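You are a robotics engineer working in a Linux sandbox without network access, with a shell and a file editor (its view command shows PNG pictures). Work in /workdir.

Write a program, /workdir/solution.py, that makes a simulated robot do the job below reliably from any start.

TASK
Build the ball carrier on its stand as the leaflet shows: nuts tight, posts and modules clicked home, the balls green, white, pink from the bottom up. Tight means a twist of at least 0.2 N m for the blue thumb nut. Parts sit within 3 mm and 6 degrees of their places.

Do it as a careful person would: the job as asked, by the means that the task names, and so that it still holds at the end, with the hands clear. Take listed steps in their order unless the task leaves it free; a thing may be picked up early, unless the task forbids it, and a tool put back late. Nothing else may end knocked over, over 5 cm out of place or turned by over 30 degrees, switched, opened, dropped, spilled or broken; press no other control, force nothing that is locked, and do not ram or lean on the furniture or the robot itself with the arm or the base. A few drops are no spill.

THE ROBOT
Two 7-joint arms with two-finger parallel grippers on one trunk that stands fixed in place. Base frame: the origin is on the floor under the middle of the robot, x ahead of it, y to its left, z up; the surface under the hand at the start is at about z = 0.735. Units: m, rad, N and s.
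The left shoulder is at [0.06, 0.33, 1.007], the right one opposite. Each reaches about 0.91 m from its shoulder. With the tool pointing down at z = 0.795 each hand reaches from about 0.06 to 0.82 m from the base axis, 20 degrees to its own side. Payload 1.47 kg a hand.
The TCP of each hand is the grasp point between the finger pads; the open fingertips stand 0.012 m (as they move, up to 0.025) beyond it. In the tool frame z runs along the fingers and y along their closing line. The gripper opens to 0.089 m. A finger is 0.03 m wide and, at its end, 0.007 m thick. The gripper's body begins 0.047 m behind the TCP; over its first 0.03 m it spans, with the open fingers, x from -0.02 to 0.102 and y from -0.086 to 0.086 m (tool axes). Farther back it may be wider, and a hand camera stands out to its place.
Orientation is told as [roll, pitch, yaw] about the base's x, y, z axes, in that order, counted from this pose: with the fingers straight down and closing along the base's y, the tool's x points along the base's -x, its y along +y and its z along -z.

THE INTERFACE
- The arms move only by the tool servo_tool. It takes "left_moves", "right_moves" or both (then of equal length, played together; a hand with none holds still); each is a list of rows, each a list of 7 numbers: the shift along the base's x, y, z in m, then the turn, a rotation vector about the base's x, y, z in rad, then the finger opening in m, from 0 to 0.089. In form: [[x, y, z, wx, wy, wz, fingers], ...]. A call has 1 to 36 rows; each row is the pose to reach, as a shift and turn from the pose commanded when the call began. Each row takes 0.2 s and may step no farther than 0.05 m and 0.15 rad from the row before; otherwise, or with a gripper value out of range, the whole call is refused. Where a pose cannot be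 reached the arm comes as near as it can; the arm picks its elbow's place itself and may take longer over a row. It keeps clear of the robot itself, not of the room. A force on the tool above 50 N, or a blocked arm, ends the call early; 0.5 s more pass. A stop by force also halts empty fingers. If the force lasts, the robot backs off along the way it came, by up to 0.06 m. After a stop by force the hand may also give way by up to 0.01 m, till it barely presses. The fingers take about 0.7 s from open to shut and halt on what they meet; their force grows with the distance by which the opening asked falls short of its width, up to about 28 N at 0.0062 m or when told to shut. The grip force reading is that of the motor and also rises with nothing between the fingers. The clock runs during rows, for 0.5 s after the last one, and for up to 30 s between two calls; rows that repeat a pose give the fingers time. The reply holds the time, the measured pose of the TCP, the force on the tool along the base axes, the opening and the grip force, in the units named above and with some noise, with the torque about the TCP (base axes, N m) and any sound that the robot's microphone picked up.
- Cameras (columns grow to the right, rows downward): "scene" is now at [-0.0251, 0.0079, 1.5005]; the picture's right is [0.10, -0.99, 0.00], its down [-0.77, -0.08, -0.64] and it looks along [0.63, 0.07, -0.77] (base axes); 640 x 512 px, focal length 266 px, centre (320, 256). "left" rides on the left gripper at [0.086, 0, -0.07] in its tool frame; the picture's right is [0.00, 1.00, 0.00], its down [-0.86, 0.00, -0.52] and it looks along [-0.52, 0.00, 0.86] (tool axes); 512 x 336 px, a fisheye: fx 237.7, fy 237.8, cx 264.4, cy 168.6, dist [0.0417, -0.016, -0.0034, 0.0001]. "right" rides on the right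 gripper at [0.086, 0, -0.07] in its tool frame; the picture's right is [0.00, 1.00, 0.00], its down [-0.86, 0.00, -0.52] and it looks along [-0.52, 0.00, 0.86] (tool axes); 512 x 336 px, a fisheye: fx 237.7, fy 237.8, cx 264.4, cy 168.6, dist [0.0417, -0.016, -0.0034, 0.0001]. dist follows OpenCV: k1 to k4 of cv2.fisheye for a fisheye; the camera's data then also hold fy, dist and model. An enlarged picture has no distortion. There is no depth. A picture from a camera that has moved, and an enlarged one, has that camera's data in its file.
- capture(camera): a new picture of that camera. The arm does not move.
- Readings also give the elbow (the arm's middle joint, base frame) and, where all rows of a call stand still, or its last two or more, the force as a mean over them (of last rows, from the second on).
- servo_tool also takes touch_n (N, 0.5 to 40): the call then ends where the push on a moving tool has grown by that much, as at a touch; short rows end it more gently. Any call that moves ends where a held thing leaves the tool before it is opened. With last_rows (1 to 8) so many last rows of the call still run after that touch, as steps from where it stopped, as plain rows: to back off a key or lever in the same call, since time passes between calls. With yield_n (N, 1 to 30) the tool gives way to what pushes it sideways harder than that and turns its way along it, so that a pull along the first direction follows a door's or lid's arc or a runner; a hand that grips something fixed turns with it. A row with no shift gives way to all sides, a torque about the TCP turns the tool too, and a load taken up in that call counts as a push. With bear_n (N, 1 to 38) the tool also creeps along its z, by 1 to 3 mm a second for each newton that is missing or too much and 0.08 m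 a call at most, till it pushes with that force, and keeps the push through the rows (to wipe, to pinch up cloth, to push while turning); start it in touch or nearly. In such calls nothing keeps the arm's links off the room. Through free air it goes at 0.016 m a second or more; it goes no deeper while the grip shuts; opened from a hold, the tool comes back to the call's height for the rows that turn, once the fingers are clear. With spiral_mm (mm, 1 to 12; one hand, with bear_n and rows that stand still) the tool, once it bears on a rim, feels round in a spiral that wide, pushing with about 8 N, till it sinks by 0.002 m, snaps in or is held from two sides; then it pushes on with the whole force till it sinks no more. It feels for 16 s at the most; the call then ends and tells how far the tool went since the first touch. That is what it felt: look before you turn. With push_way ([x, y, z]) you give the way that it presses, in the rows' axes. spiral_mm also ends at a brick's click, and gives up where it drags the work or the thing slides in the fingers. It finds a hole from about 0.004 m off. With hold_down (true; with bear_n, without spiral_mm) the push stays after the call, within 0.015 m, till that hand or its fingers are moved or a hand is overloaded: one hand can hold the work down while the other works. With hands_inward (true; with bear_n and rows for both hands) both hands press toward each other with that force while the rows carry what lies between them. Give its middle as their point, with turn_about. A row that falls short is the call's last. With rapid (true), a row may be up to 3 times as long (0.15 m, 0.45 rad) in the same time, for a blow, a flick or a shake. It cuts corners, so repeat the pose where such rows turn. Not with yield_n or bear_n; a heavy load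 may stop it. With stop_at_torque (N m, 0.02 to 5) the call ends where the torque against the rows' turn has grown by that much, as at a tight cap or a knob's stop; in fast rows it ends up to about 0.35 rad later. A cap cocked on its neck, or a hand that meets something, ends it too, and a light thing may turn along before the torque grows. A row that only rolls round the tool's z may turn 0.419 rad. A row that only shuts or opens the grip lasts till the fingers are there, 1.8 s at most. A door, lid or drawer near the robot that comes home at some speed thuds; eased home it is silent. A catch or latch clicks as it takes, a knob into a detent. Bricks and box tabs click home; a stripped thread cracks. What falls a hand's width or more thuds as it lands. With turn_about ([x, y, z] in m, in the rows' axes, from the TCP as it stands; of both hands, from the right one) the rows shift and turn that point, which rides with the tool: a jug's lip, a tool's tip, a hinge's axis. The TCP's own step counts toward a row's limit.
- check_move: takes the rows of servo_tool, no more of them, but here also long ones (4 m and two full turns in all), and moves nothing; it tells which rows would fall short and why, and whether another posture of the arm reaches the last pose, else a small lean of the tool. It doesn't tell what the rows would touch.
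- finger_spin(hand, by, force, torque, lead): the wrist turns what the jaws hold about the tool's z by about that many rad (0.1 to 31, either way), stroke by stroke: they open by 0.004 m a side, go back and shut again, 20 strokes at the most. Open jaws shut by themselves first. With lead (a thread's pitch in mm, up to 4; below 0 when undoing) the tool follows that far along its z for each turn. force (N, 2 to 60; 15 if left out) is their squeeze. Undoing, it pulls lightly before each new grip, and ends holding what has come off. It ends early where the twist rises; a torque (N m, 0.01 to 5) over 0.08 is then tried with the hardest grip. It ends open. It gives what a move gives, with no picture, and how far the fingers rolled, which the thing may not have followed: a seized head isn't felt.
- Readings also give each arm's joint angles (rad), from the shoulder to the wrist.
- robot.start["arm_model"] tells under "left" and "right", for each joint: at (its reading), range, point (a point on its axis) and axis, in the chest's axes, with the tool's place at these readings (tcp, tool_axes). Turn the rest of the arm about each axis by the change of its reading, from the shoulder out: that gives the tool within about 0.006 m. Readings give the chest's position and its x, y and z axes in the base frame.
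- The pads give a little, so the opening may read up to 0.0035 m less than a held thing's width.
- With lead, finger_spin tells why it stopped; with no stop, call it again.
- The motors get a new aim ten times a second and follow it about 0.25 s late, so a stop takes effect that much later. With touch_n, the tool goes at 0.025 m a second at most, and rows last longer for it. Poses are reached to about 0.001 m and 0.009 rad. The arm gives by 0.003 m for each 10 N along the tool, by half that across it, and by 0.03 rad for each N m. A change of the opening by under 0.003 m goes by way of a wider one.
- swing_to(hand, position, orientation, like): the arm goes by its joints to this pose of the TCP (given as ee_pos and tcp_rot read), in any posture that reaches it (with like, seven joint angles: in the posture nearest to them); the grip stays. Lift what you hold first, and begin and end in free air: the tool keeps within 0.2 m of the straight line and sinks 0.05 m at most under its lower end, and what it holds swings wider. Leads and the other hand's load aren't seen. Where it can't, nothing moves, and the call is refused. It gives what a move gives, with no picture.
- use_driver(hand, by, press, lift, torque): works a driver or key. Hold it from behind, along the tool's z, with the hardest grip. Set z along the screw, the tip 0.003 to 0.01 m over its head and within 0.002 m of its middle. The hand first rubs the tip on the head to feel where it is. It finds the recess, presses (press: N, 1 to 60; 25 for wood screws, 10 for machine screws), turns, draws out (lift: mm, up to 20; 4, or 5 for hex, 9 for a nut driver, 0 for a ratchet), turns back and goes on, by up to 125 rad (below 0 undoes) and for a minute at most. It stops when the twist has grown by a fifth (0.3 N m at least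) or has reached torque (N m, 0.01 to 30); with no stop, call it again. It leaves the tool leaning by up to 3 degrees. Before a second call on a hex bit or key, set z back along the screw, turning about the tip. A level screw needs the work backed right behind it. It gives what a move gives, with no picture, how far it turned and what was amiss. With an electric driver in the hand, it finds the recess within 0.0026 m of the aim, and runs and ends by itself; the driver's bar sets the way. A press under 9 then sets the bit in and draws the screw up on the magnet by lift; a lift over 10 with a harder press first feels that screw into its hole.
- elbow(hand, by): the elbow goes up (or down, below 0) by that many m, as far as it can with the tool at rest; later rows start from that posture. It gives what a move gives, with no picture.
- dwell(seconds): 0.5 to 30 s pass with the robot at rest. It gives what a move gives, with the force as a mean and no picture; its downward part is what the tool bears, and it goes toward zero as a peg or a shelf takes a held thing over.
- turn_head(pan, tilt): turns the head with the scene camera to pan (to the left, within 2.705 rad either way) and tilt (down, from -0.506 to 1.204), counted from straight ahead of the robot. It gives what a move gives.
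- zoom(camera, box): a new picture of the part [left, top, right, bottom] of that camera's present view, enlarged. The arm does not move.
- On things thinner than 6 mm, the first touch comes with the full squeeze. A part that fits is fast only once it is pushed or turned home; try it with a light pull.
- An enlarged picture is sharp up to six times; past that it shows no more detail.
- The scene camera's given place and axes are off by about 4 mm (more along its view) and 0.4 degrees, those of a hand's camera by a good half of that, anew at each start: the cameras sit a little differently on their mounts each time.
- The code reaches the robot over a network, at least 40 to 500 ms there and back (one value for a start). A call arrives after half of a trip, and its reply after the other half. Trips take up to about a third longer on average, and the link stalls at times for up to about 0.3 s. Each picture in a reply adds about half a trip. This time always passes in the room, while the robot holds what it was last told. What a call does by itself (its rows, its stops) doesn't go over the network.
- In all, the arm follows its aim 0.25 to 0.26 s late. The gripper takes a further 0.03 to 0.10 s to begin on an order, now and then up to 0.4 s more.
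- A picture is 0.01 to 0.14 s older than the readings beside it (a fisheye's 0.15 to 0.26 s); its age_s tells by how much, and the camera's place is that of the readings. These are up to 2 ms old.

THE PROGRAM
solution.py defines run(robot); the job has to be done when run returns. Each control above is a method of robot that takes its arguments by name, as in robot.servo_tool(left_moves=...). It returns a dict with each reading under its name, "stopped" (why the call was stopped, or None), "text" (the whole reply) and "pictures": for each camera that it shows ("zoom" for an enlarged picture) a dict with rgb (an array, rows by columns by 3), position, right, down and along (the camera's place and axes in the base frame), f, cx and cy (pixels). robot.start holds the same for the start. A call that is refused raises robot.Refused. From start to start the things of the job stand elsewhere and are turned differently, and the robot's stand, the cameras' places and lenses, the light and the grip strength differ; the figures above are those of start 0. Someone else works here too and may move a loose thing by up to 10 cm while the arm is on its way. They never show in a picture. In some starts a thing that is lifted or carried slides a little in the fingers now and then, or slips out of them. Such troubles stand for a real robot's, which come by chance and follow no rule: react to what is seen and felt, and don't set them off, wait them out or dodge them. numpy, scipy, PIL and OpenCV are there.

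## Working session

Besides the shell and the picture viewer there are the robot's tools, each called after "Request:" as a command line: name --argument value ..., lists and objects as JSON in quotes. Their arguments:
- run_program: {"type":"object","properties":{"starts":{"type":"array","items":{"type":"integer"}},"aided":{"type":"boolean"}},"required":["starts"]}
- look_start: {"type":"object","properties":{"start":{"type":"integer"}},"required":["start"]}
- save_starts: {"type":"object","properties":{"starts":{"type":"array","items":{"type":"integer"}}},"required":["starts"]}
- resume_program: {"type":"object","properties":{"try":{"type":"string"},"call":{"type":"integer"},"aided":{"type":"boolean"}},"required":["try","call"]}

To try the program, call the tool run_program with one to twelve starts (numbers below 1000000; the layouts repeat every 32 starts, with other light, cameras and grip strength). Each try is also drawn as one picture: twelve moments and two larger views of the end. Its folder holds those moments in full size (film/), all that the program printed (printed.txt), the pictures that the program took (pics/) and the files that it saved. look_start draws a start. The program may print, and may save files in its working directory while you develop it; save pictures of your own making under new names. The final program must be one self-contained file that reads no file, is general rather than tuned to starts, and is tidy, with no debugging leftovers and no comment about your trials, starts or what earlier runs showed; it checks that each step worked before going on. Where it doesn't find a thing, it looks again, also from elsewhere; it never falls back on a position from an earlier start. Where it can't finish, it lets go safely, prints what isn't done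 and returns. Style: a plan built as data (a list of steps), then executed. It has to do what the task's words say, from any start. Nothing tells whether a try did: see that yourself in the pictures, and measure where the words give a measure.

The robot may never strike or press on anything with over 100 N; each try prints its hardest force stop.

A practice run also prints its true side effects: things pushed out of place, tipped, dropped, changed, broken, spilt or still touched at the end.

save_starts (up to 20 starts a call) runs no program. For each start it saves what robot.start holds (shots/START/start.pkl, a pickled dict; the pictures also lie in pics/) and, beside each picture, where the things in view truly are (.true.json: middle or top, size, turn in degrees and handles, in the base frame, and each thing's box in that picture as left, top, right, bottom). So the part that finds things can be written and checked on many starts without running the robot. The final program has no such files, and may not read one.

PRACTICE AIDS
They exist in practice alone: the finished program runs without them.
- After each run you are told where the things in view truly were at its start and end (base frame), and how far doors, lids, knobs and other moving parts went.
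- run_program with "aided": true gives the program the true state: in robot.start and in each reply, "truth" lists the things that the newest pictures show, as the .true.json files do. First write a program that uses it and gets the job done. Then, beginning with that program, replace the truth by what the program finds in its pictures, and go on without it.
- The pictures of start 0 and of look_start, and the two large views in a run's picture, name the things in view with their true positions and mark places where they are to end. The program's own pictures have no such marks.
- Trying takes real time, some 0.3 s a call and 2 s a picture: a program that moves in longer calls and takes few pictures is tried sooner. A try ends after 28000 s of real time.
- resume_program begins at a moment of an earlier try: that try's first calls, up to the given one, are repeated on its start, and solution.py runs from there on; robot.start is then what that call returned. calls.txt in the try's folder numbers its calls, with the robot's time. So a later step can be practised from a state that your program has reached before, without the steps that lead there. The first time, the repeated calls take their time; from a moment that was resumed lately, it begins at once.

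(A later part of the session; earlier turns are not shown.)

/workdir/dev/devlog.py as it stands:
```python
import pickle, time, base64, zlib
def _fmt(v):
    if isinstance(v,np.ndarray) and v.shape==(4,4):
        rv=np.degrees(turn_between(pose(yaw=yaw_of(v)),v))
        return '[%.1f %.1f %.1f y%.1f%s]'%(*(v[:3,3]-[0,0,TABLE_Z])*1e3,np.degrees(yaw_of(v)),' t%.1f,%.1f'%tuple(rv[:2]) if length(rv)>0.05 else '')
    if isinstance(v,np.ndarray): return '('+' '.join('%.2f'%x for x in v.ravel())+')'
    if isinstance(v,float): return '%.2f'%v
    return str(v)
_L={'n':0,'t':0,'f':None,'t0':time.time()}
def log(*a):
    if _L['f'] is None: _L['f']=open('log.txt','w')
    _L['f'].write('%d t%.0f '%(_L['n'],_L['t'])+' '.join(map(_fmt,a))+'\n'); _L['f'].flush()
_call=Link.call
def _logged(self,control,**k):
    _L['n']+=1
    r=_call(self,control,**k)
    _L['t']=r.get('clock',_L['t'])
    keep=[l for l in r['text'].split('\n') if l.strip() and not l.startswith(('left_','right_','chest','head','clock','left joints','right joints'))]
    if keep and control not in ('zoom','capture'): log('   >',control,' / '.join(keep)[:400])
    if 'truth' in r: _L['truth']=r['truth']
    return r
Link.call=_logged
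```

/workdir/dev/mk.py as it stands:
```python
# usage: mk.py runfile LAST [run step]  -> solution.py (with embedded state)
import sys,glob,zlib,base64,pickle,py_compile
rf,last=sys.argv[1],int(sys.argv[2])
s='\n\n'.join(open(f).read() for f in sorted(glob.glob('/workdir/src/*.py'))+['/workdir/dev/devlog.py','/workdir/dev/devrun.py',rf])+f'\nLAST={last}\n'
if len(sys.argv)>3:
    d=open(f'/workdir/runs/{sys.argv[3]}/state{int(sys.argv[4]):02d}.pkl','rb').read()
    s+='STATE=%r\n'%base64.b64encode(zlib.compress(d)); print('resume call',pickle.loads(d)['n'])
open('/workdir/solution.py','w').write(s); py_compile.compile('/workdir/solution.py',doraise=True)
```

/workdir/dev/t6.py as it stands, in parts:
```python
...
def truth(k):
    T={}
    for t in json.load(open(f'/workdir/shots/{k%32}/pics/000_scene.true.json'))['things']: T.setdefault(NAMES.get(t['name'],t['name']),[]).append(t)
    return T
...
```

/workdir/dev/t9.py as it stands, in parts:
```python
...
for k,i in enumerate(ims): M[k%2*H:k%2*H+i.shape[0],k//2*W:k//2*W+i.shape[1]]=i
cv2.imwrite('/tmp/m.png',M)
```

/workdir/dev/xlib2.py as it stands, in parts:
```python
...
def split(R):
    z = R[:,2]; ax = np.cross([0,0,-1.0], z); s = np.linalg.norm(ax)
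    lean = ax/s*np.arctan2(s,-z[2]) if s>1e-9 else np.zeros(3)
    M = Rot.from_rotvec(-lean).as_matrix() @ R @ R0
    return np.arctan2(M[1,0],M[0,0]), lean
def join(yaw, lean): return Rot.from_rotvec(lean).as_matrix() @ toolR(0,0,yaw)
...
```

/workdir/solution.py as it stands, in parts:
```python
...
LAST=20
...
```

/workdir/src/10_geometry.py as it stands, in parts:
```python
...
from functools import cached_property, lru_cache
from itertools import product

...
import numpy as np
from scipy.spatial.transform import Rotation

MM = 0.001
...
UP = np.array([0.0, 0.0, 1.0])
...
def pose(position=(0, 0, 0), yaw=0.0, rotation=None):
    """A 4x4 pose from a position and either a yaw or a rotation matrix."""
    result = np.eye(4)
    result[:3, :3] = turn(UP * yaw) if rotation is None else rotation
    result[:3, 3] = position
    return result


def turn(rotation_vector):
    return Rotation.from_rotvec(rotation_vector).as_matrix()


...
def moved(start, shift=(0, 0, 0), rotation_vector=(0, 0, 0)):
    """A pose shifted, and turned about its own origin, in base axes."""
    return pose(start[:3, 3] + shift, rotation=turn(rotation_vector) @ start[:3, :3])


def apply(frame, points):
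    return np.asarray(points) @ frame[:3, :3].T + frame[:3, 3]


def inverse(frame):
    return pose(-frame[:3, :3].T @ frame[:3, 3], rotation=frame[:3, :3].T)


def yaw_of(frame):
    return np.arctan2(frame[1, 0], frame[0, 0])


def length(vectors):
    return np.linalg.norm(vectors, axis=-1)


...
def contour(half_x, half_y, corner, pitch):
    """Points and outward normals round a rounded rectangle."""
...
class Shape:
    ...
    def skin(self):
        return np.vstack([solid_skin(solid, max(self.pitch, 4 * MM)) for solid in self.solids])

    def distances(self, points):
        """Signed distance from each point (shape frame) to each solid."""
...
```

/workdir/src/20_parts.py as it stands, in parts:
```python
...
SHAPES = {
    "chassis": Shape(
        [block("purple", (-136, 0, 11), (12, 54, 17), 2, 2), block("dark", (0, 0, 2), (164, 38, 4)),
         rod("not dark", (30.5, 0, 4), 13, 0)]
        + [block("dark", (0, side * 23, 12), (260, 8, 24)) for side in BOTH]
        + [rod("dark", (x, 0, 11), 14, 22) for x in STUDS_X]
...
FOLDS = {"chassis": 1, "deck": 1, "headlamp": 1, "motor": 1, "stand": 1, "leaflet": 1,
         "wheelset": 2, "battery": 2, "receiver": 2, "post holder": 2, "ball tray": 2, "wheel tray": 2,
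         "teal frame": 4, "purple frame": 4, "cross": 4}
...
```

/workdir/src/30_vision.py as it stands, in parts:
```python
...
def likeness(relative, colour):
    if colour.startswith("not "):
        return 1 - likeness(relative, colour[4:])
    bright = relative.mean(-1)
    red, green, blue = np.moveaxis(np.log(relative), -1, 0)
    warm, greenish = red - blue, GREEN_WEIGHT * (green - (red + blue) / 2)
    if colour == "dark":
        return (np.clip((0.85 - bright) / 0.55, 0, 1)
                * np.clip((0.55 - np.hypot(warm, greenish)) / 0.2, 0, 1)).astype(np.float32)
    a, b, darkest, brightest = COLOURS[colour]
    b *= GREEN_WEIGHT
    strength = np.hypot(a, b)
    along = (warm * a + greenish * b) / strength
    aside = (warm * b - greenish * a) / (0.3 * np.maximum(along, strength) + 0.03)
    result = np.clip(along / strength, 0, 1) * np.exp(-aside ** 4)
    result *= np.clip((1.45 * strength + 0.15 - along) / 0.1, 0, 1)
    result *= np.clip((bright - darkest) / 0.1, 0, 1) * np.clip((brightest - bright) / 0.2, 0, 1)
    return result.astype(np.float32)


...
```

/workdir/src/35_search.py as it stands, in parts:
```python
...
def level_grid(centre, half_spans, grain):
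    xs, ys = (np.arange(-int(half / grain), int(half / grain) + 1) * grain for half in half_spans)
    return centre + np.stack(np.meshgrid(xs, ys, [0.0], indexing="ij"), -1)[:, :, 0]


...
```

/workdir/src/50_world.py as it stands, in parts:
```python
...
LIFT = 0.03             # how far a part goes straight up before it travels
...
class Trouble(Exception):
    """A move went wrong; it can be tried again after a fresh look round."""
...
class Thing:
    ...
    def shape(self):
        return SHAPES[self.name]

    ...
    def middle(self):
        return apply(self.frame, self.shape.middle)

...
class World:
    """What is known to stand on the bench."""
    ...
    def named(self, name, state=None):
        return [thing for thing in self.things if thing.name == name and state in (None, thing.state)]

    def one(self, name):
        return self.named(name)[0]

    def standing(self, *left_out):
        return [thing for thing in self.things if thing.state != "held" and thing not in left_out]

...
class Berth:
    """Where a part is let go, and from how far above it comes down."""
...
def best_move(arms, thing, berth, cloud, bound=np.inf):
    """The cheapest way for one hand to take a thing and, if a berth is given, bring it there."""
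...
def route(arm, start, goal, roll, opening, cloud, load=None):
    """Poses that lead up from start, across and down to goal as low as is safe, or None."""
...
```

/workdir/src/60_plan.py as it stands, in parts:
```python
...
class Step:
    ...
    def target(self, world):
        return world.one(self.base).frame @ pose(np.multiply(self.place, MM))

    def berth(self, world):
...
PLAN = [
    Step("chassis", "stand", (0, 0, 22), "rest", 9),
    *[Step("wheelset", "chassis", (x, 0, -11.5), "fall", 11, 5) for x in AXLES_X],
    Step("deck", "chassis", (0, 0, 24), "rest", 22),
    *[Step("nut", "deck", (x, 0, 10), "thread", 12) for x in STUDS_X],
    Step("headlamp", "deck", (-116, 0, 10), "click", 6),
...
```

View /workdir/runs/012_start5/film.png

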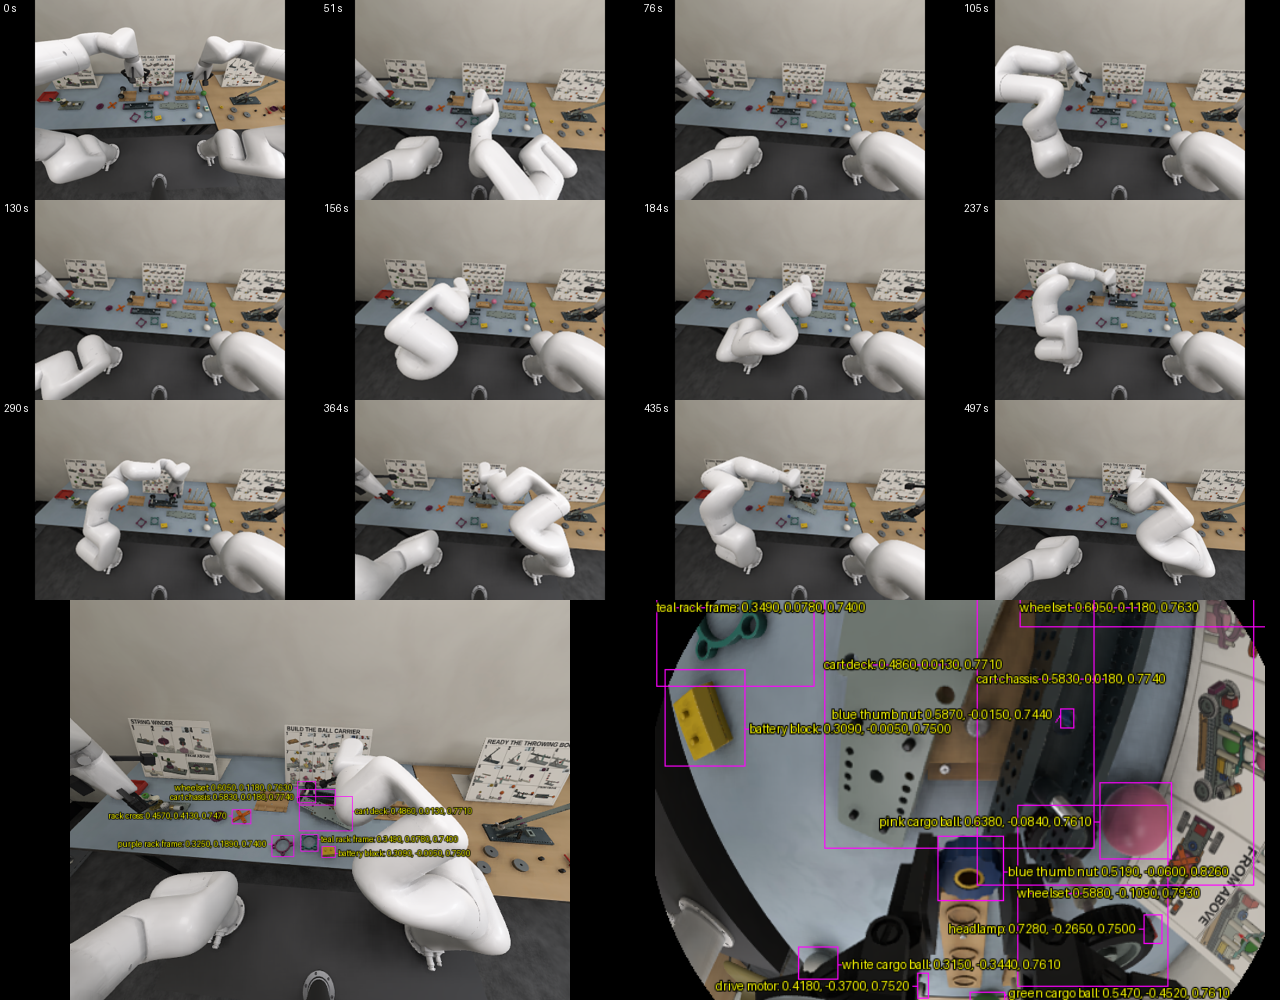

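```bash
cd /workdir
python - <<'EOF'
p='src/60_plan.py'; s=open(p).read()
s=s.replace('''        return world.one(self.base).frame @ pose(np.multiply(self.place, MM))
''','''        """The part's final pose, whether or not its base is in place yet."""
        base = world.one(self.base)
        frame = base.frame if base.state in ("fixed", "built") else PLAN[turn_of(self.base)].target(world)
        return frame @ pose(np.multiply(self.place, MM))
''')
s+='''

def turn_of(name):
    """The index of the last step that takes a part of that name."""
    return max(index for index, step in enumerate(PLAN) if step.part == name)
'''
open(p,'w').write(s)
p='src/30_vision.py'; s=open(p).read()
s=s.replace('''    if colour == "dark":
''','''    if colour == "bench":
        return ((np.hypot(warm, greenish) < 0.11) & (bright > 0.5)).astype(np.float32)
    if colour == "dark":
''')
open(p,'w').write(s)
p='dev/devlog.py'; s=open(p).read()
s=s.replace("""    if 'truth' in r""","""    if control not in ('zoom','capture'):
        if 'g' not in _L: _L['g']=open('arms.txt','w')
        _L['g'].write('%d %s %s\\n'%(_L['n'],control,' '.join('%s %s %s q %s e %s w %s'%(h[0],r[h+'_ee_pos'],r[h+'_tcp_rot'],r[h+'_joint angles'],r[h+'_elbow'],r[h+'_gripper_width']) for h in ('left','right') if h+'_moves' in k or k.get('hand')==h))); _L['g'].flush()
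    if 'truth' in r""")
s=s.replace("""' / '.join(keep)[:400])""","""' / '.join(keep).replace('the force on the tool changed by as much as was asked','TOUCH').split('; the commanded pose')[0][:300], *[l for l in keep if 'ound' in l or 'hear' in l])""")
open(p,'w').write(s)
EOF
cat > src/85_choosing.py <<'EOF'
# ---------------------------------------------------------------- choosing

AWKWARD = 4.5       # a move that costs more is worth some preparation
ROOM = 0.045        # the clear bench that a part is best set down with, on every side


class Planner:
    """Decides which hand moves which part where."""

    def __init__(self, world, arms):
        self.world, self.arms = world, arms
        self.passed = {}

    def carrier(self, index):
        """The carrier as it will be when the plan has come to that step."""
        return np.vstack([self.world.one("stand").skin]
                         + [apply(step.target(self.world), SHAPES[step.part].skin) for step in PLAN[:index]])

    def cloud_at(self, index, *left_out):
        """All that will stand on the bench when the plan has come to that step."""
        return np.vstack([self.carrier(index)] + [
            thing.skin for thing in self.world.standing(*left_out)
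            if thing.state == "fixed" or thing.state == "loose" and turn_of(thing.name) >= index])

    def fetch(self, step, without=None, bound=np.inf):
        """The cheapest way to bring a part straight to the carrier."""
        best, berth = None, step.berth(self.world)
        for thing in self.world.named(step.part, "loose"):
            if thing is not without:
                cloud = self.world.cloud(thing, without)
                best = best_move(self.arms, thing, berth, cloud, best.cost if best else bound) or best
        return best

    def endangered(self):
        """Loose parts that lie in the carrier's way, or will be hard to take once it has grown."""
        for thing in self.world.things:
            if thing.state != "loose" or thing.name in ("chassis", "post"):
                continue
            if length(self.passed.get(thing, UP) - thing.middle) < 5 * MM:
                continue
            index = turn_of(thing.name)
            gap = thing.shape.gap(thing.frame, self.carrier(index)[len(SHAPES["stand"].skin):], 0.13)
            if gap < 8 * MM:
                yield thing
            elif gap < 0.13 and not best_move(self.arms, thing, None, self.cloud_at(index, thing), AWKWARD):
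                now = best_move(self.arms, thing, None, self.world.cloud(thing))
                if now and not best_move(self.arms, thing, None, self.cloud_at(index, thing), now.cost + 2.5):
                    yield thing
            self.passed[thing] = thing.middle

    def hindrances(self, step, cost):
        """Loose parts without which a step would be much easier than that cost."""
        points = [step.target(self.world)[:3, 3]] + [thing.middle for thing in self.world.named(step.part, "loose")]

        def distance(thing):
            return length(thing.skin[:, None, :2] - np.array(points)[:, :2]).min()

        loose = [thing for thing in self.world.things if thing.state == "loose" and thing.name != "post"]
        for thing in sorted(loose, key=distance):
            if distance(thing) < 0.11 and self.fetch(step, thing, min(cost - 2.5, 2 * AWKWARD)):
                yield thing

    def clear_spots(self, thing, view, cloud):
        """Poses for a part on bare bench, the roomiest first."""
        stand = self.world.one("stand").frame
        grid = level_grid(stand[:3, 3] + [-0.1, 0.03, 0], (0.17, 0.44), 0.02).reshape(-1, 3)
        tree, carrier = cKDTree(cloud[:, :2]), cKDTree(self.carrier(len(PLAN))[:, :2])
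        folds = FOLDS.get(thing.name, 0)
        rim = contour(*(thing.shape.high - thing.shape.middle)[:2], 0.01, 0.012)[0] + thing.shape.middle * [1, 1, 0]
        spots = []
        for yaw in np.arange(0, 2 * np.pi / folds, np.pi / 2) if folds else [0.0]:
            points = grid[:, None] + np.vstack([rim, rim / 2]) @ turn(UP * yaw).T
            bare = view.sample(np.full(len(grid), "bench"), points, 1).mean(1)
            vacated = thing.shape.distances(apply(inverse(thing.frame), points)).min(-1) < 0.02
            bare += vacated.mean(1)
            room = np.minimum(tree.query(points[..., :2])[0], 0.6 * carrier.query(points[..., :2])[0]).min(1)
            reach = np.max([length(grid[:, :2] - arm.shoulder[:2]) for arm in self.arms], 0)
            merit = np.minimum(room, ROOM) - 0.1 * np.maximum(reach - 0.58, 0) - 0.02 * length(grid - thing.middle)
            spots += [(merit[k], pose(grid[k], yaw)) for k in np.flatnonzero((bare > 0.85) & (room > 0.012))]
        chosen = []
        for _, frame in sorted(spots, key=lambda spot: -spot[0]):
            if all(length(frame[:3, 3] - other[:3, 3]) > 0.05 or yaw_of(frame) != yaw_of(other) for other in chosen):
                chosen.append(frame)
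                yield frame

    def aside(self, thing, view, bound=np.inf):
        """The cheapest move to a clear spot from which a hand can later fetch the part, and that spot."""
        index, now = turn_of(thing.name), self.world.cloud(thing)
        later, berth = self.cloud_at(index, thing), PLAN[index].berth(self.world)
        takers = [move for arm in self.arms if (move := best_move([arm], thing, None, now, min(bound, 25)))]
        if not takers:
            return None, None
        arms, least = [move.arm for move in takers], min(move.cost for move in takers)
        best = None, None
        for count, frame in enumerate(islice(self.clear_spots(thing, view, now), 40)):
            onward = best_move(self.arms, replace(thing, frame=frame), berth, later, min(bound - least, 3 * AWKWARD))
            move = onward and best_move(arms, thing, Berth(frame), now, min(bound - onward.cost, least + AWKWARD))
            if move:
                best, bound = (move, frame), move.cost + onward.cost
            if best[0] and bound < least + 0.5 + 0.3 * count:
                break
        return best
EOF
sed -i 's/^from itertools import product/from itertools import islice, product/; s/^from scipy.spatial.transform import Rotation/from scipy.spatial import cKDTree\nfrom scipy.spatial.transform import Rotation/' src/10_geometry.py
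cat > dev/t8.py <<'EOF'
# offline planner check on true layouts
exec(open('/workdir/dev/t6.py').read().split("if __name__")[0])
STANDS={0:(611,105),1:(610,207),2:(574,109),3:(528,63),4:(619,160),5:(516,14),6:(672,55),7:(516,58),9:(567,119),11:(627,53),13:(571,152),14:(529,174),15:(677,118),17:(585,108),18:(523,108),8:(522,210)}
class FakeArm(Arm):
    def __init__(s,side): s.side=side; s.sign=1 if side=='left' else -1; s.shoulder=np.array([0.06,s.sign*0.33,1.007])
class FakeView:
    def __init__(s,c): s.c=c
    def sample(s,col,p,b): return ((p[...,0]>s.c[0]-0.265)&(p[...,1]>s.c[1]-0.44)).astype(float)
def layout(k):
    w=World(); c=np.array([*STANDS[k],735])*MM
    for n,d,yaw in (('stand',(0,0),-90),('post holder',(58,-300),90),('ball tray',(-10,-300),90),('wheel tray',(33,274),90),('gear',(-77,505),0),('leaflet',(148,10),0),('leaflet',(148,800),0)):
        w.things.append(Thing(n,pose(c+np.array([*d,0])*MM,np.radians(yaw)),'fixed'))
    for x in (-69,-23,23,69): w.things.append(Thing('post',w.one('post holder').frame@pose([x*MM,0,0.015])))
    for n,ts in truth(k).items():
        for t in ts:
            if n not in SHAPES: continue
            yaw=np.radians(t['yaw']); p=np.array(t['centre'])-turn(UP*yaw)@SHAPES[n].middle; p[2]=max(0.735,p[2]) if n=='wheelset' or 'ball' in n else 0.735
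            w.things.append(Thing(n,pose(p,yaw)))
    return w,FakeView(c)
def log(*a): pass
if __name__=='__main__':
  arms=[FakeArm('left'),FakeArm('right')]
  for k in map(int,sys.argv[1].split(',')):
    w,view=layout(k); out=[]; T0=time.time(); P=Planner(w,arms)
    for st in PLAN:
        t0=time.time()
        for tries in range(8):
            try: move,spot=P.next_move(st,view)
            except Trouble as e: out.append('%s:NONE'%st.part); move=None; break
            if spot is None: break
            out.append('<%s %s%d/%.1f to %d,%d>'%(move.thing.name,move.arm.side[0],move.pick.lean,move.cost,*(spot[:2,3]*1e3))); move.thing.frame=spot
        th=move.thing if move else w.named(st.part,'loose')[0]
        if move:
            a=move.arm; berth=st.berth(w)
            s=moved(th.frame@move.pick.tool,UP*LIFT); g=moved(berth.frame@move.place.tool,UP*berth.hover)
            r=route(a,s,g,None,move.pick.width,w.cloud(th),(th.shape,inverse(move.pick.tool)))
            if move.cost>1.5 or not r: out.append('%s:%s%d/%.1f%s'%(st.part[:6],a.side[0],move.pick.lean,move.cost,'' if r else ' NOROUTE'))
        th.frame=st.target(w); th.state='built'
        if time.time()-t0>10: out.append('[%s %.0fs]'%(st.part[:4],time.time()-t0))
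    print(k,' '.join(out),'%.0fs'%(time.time()-T0),flush=True)
EOF
cat >> src/85_choosing.py <<'EOF'

    def next_move(self, step, view):
        """The next move toward a step, with the spot on the bench where it ends, if it ends on one."""
        for thing in self.endangered():
            move, spot = self.aside(thing, view)
            if move:
                return move, spot
        direct = self.fetch(step)
        cost = direct.cost if direct else np.inf
        if cost > AWKWARD and not (direct and step.part == "post"):
            for thing in self.hindrances(step, cost):
                move, spot = self.aside(thing, view, 3 * AWKWARD if direct else np.inf)
                if move:
                    return move, spot
            for thing in self.world.named(step.part, "loose") if step.part != "post" else ():
                move, spot = self.aside(thing, view, cost - 2)
                if move:
                    return move, spot
        if direct is None:
            raise Trouble(f"no hand can bring the {step.part}")
        return direct, None
EOF
(timeout 560 python dev/t8.py 0,1,2,3,4,5,15 > /tmp/a.txt 2>&1 & timeout 560 python dev/t8.py 6,7,9,11,13,14,17,18 > /tmp/b.txt 2>&1; wait; cat /tmp/a.txt /tmp/b.txt)
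```

```text
0 <deck l0/0.0 to 411,75> <purple frame l0/0.2 to 391,515> <white ball r0/0.1 to 371,-265> <nut l0/0.1 to 511,-145> [chas 17s] post:r20/3.2 green :r10/2.0 pink b:r0/1.6 36s
1 <wheelset l0/0.0 to 370,-82> wheels:l20/6.5 [whee 12s] <headlamp r0/0.0 to 430,-103> post:r20/3.2 post:l20/3.2 <green ball r0/0.0 to 490,-43> white :l10/1.8 pink b:l30/3.6 42s
2 <wheelset l0/0.0 to 354,79> <receiver r0/0.0 to 334,279> <nut l-20/3.6 to 374,59> [nut 21s] <headlamp r0/0.0 to 454,-100> 47s
3 <wheelset l0/0.0 to 308,193> <teal frame l0/0.2 to 428,413> <battery l0/0.0 to 288,-47> motor:r-10/1.5 22s
4 <wheelset l0/0.0 to 379,-210> deck:r-42/17.9 [deck 10s] <motor r10/1.0 to 419,-109> receiver:NONE post:l10/1.6 post:l20/3.1 post:r20/3.5 <white ball r30/5.3 to 479,-70> pink ball:NONE 41s
5 <deck l0/0.3 to 376,-176> <pink ball l0/0.0 to 276,-116> 13s
15 <wheelset l0/0.0 to 437,-151> <battery l0/0.3 to 437,48> wheels:l0/1.7 <nut l20/3.1 to 517,28> receiv:r-10/3.8 post:r20/3.8 post:l30/9.1 post:r20/3.1 post:r20/5.1 <green ball r0/0.0 to 477,-71> <white ball r0/0.0 to 437,-111> <pink ball r30/3.5 to 497,-51> 35s
6 <wheelset l0/0.0 to 432,444> <deck l0/0.0 to 612,464> <headlamp l20/3.1 to 552,24> [chas 12s] wheels:l10/2.1 nut:l0/1.8 post:r10/1.9 post:r20/3.8 post:r20/3.1 green :r10/3.5 white :r0/1.8 pink b:r10/2.3 34s
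7 <white ball l0/0.0 to 296,-32> <battery l0/0.0 to 296,-112> <pink ball r0/0.0 to 396,-172> 16s
9 <deck l0/0.5 to 347,509> <teal frame l0/0.0 to 347,-230> <nut r0/0.1 to 327,-50> [chas 14s] white :r0/1.6 33s
11 <battery l0/0.0 to 407,-117> <receiver r0/0.4 to 387,-297> deck:r0/1.6 post:r10/2.4 green :r0/1.6 white :r0/1.6 pink b:r0/1.6 15s
13 <purple frame l0/0.0 to 351,-258> <pink ball l0/0.0 to 391,122> <receiver l0/0.0 to 331,-178> <headlamp r-10/0.8 to 471,-78> green :r0/2.2 white :r0/1.7 25s
14 <purple frame l0/0.2 to 309,44> <nut l0/0.0 to 349,-215> <motor r30/8.5 to 469,-215> green :r0/1.6 23s
17 <wheelset l0/0.0 to 385,38> <white ball l0/0.0 to 425,218> post:l10/1.9 green :r0/1.6 22s
18 deck:r0/1.6 motor:NONE 15s
```

```bash
cd /workdir && cat > dev/t11.py <<'EOF'
exec(open('/workdir/dev/t8.py').read().split("if __name__")[0])
def plot(w,sc=900):
    im=np.full((int(0.75*sc),int(1.25*sc),3),235,np.uint8)
    for t in w.things:
        P=t.skin; col=(0,0,0) if t.state=='loose' else (30,120,200)
        for p in P[::2]: cv2.circle(im,(int((0.75-p[1])*sc),int((0.95-p[0])*sc)),1,col,-1)
    for p in Planner(w,[]).carrier(6)[::3]: cv2.circle(im,(int((0.75-p[1])*sc),int((0.95-p[0])*sc)),0,(0,0,255),-1)
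    for t in w.things:
        if t.state=='loose': cv2.putText(im,t.name[:5],(int((0.75-t.middle[1])*sc),int((0.95-t.middle[0])*sc)),0,0.5,(255,0,0),2)
    for y in (0.33,-0.33): cv2.circle(im,(int((0.75-y)*sc),int((0.95-0.06)*sc)),int(0.66*sc),(0,160,0),1)
    return im
if __name__=='__main__':
    ims=[plot(layout(k)[0],560) for k in map(int,sys.argv[1].split(','))]
    cv2.imwrite('/tmp/m.png',np.vstack([np.hstack(ims[i:i+2]) for i in range(0,len(ims),2)]))
    for k,n in ((4,'receiver'),(4,'pink ball'),(18,'motor')): print(k,n,layout(k)[0].one(n).middle, yaw_of(layout(k)[0].one(n).frame))
EOF
python dev/t11.py 4,18,1,15
```

```text
Traceback (most recent call last):
  File "/workdir/dev/t11.py", line 1, in <module>
    exec(open('/workdir/dev/t8.py').read().split("if __name__")[0])
    ~~~~^^^^^^^^^^^^^^^^^^^^^^^^^^^^^^^^^^^^^^^^^^^^^^^^^^^^^^^^^^^
  File "<string>", line 2
    exec(open('/workdir/dev/t6.py').read().split("
                                                 ^
SyntaxError: unterminated string literal (detected at line 2)
```

View /tmp/m.png

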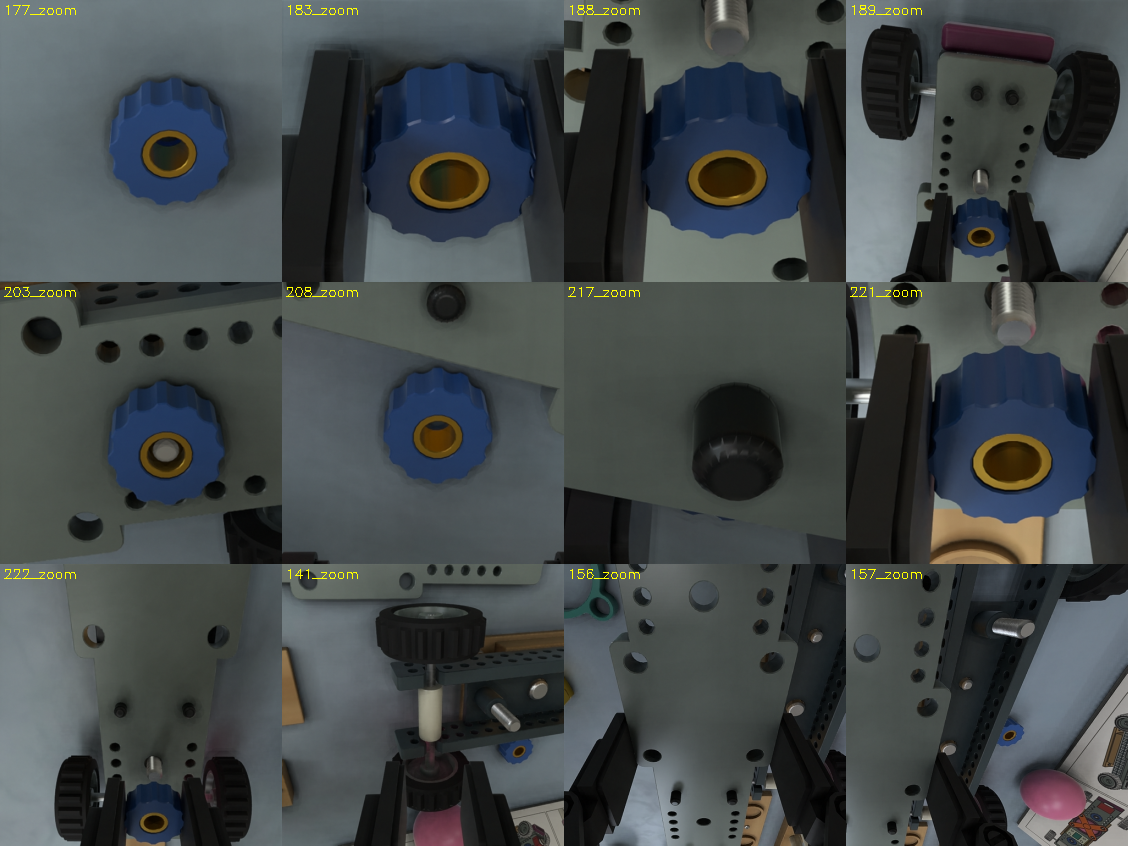

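```bash
cd /workdir && sed -i "1s/.*/exec(open('\/workdir\/dev\/t8.py').read().split('\\\\nif __name__')[0])/" dev/t11.py && head -1 dev/t11.py && python dev/t11.py 4,18,1,15
```

```text
exec(open('/workdir/dev/t8.py').read().split('\nif __name__')[0])
4 receiver [ 0.74 -0.05  0.75] -3.141592653589793
4 pink ball [0.77 0.   0.76] 1.5009831567151235
18 motor [ 0.6  -0.06  0.75] -1.7104226669544431
```

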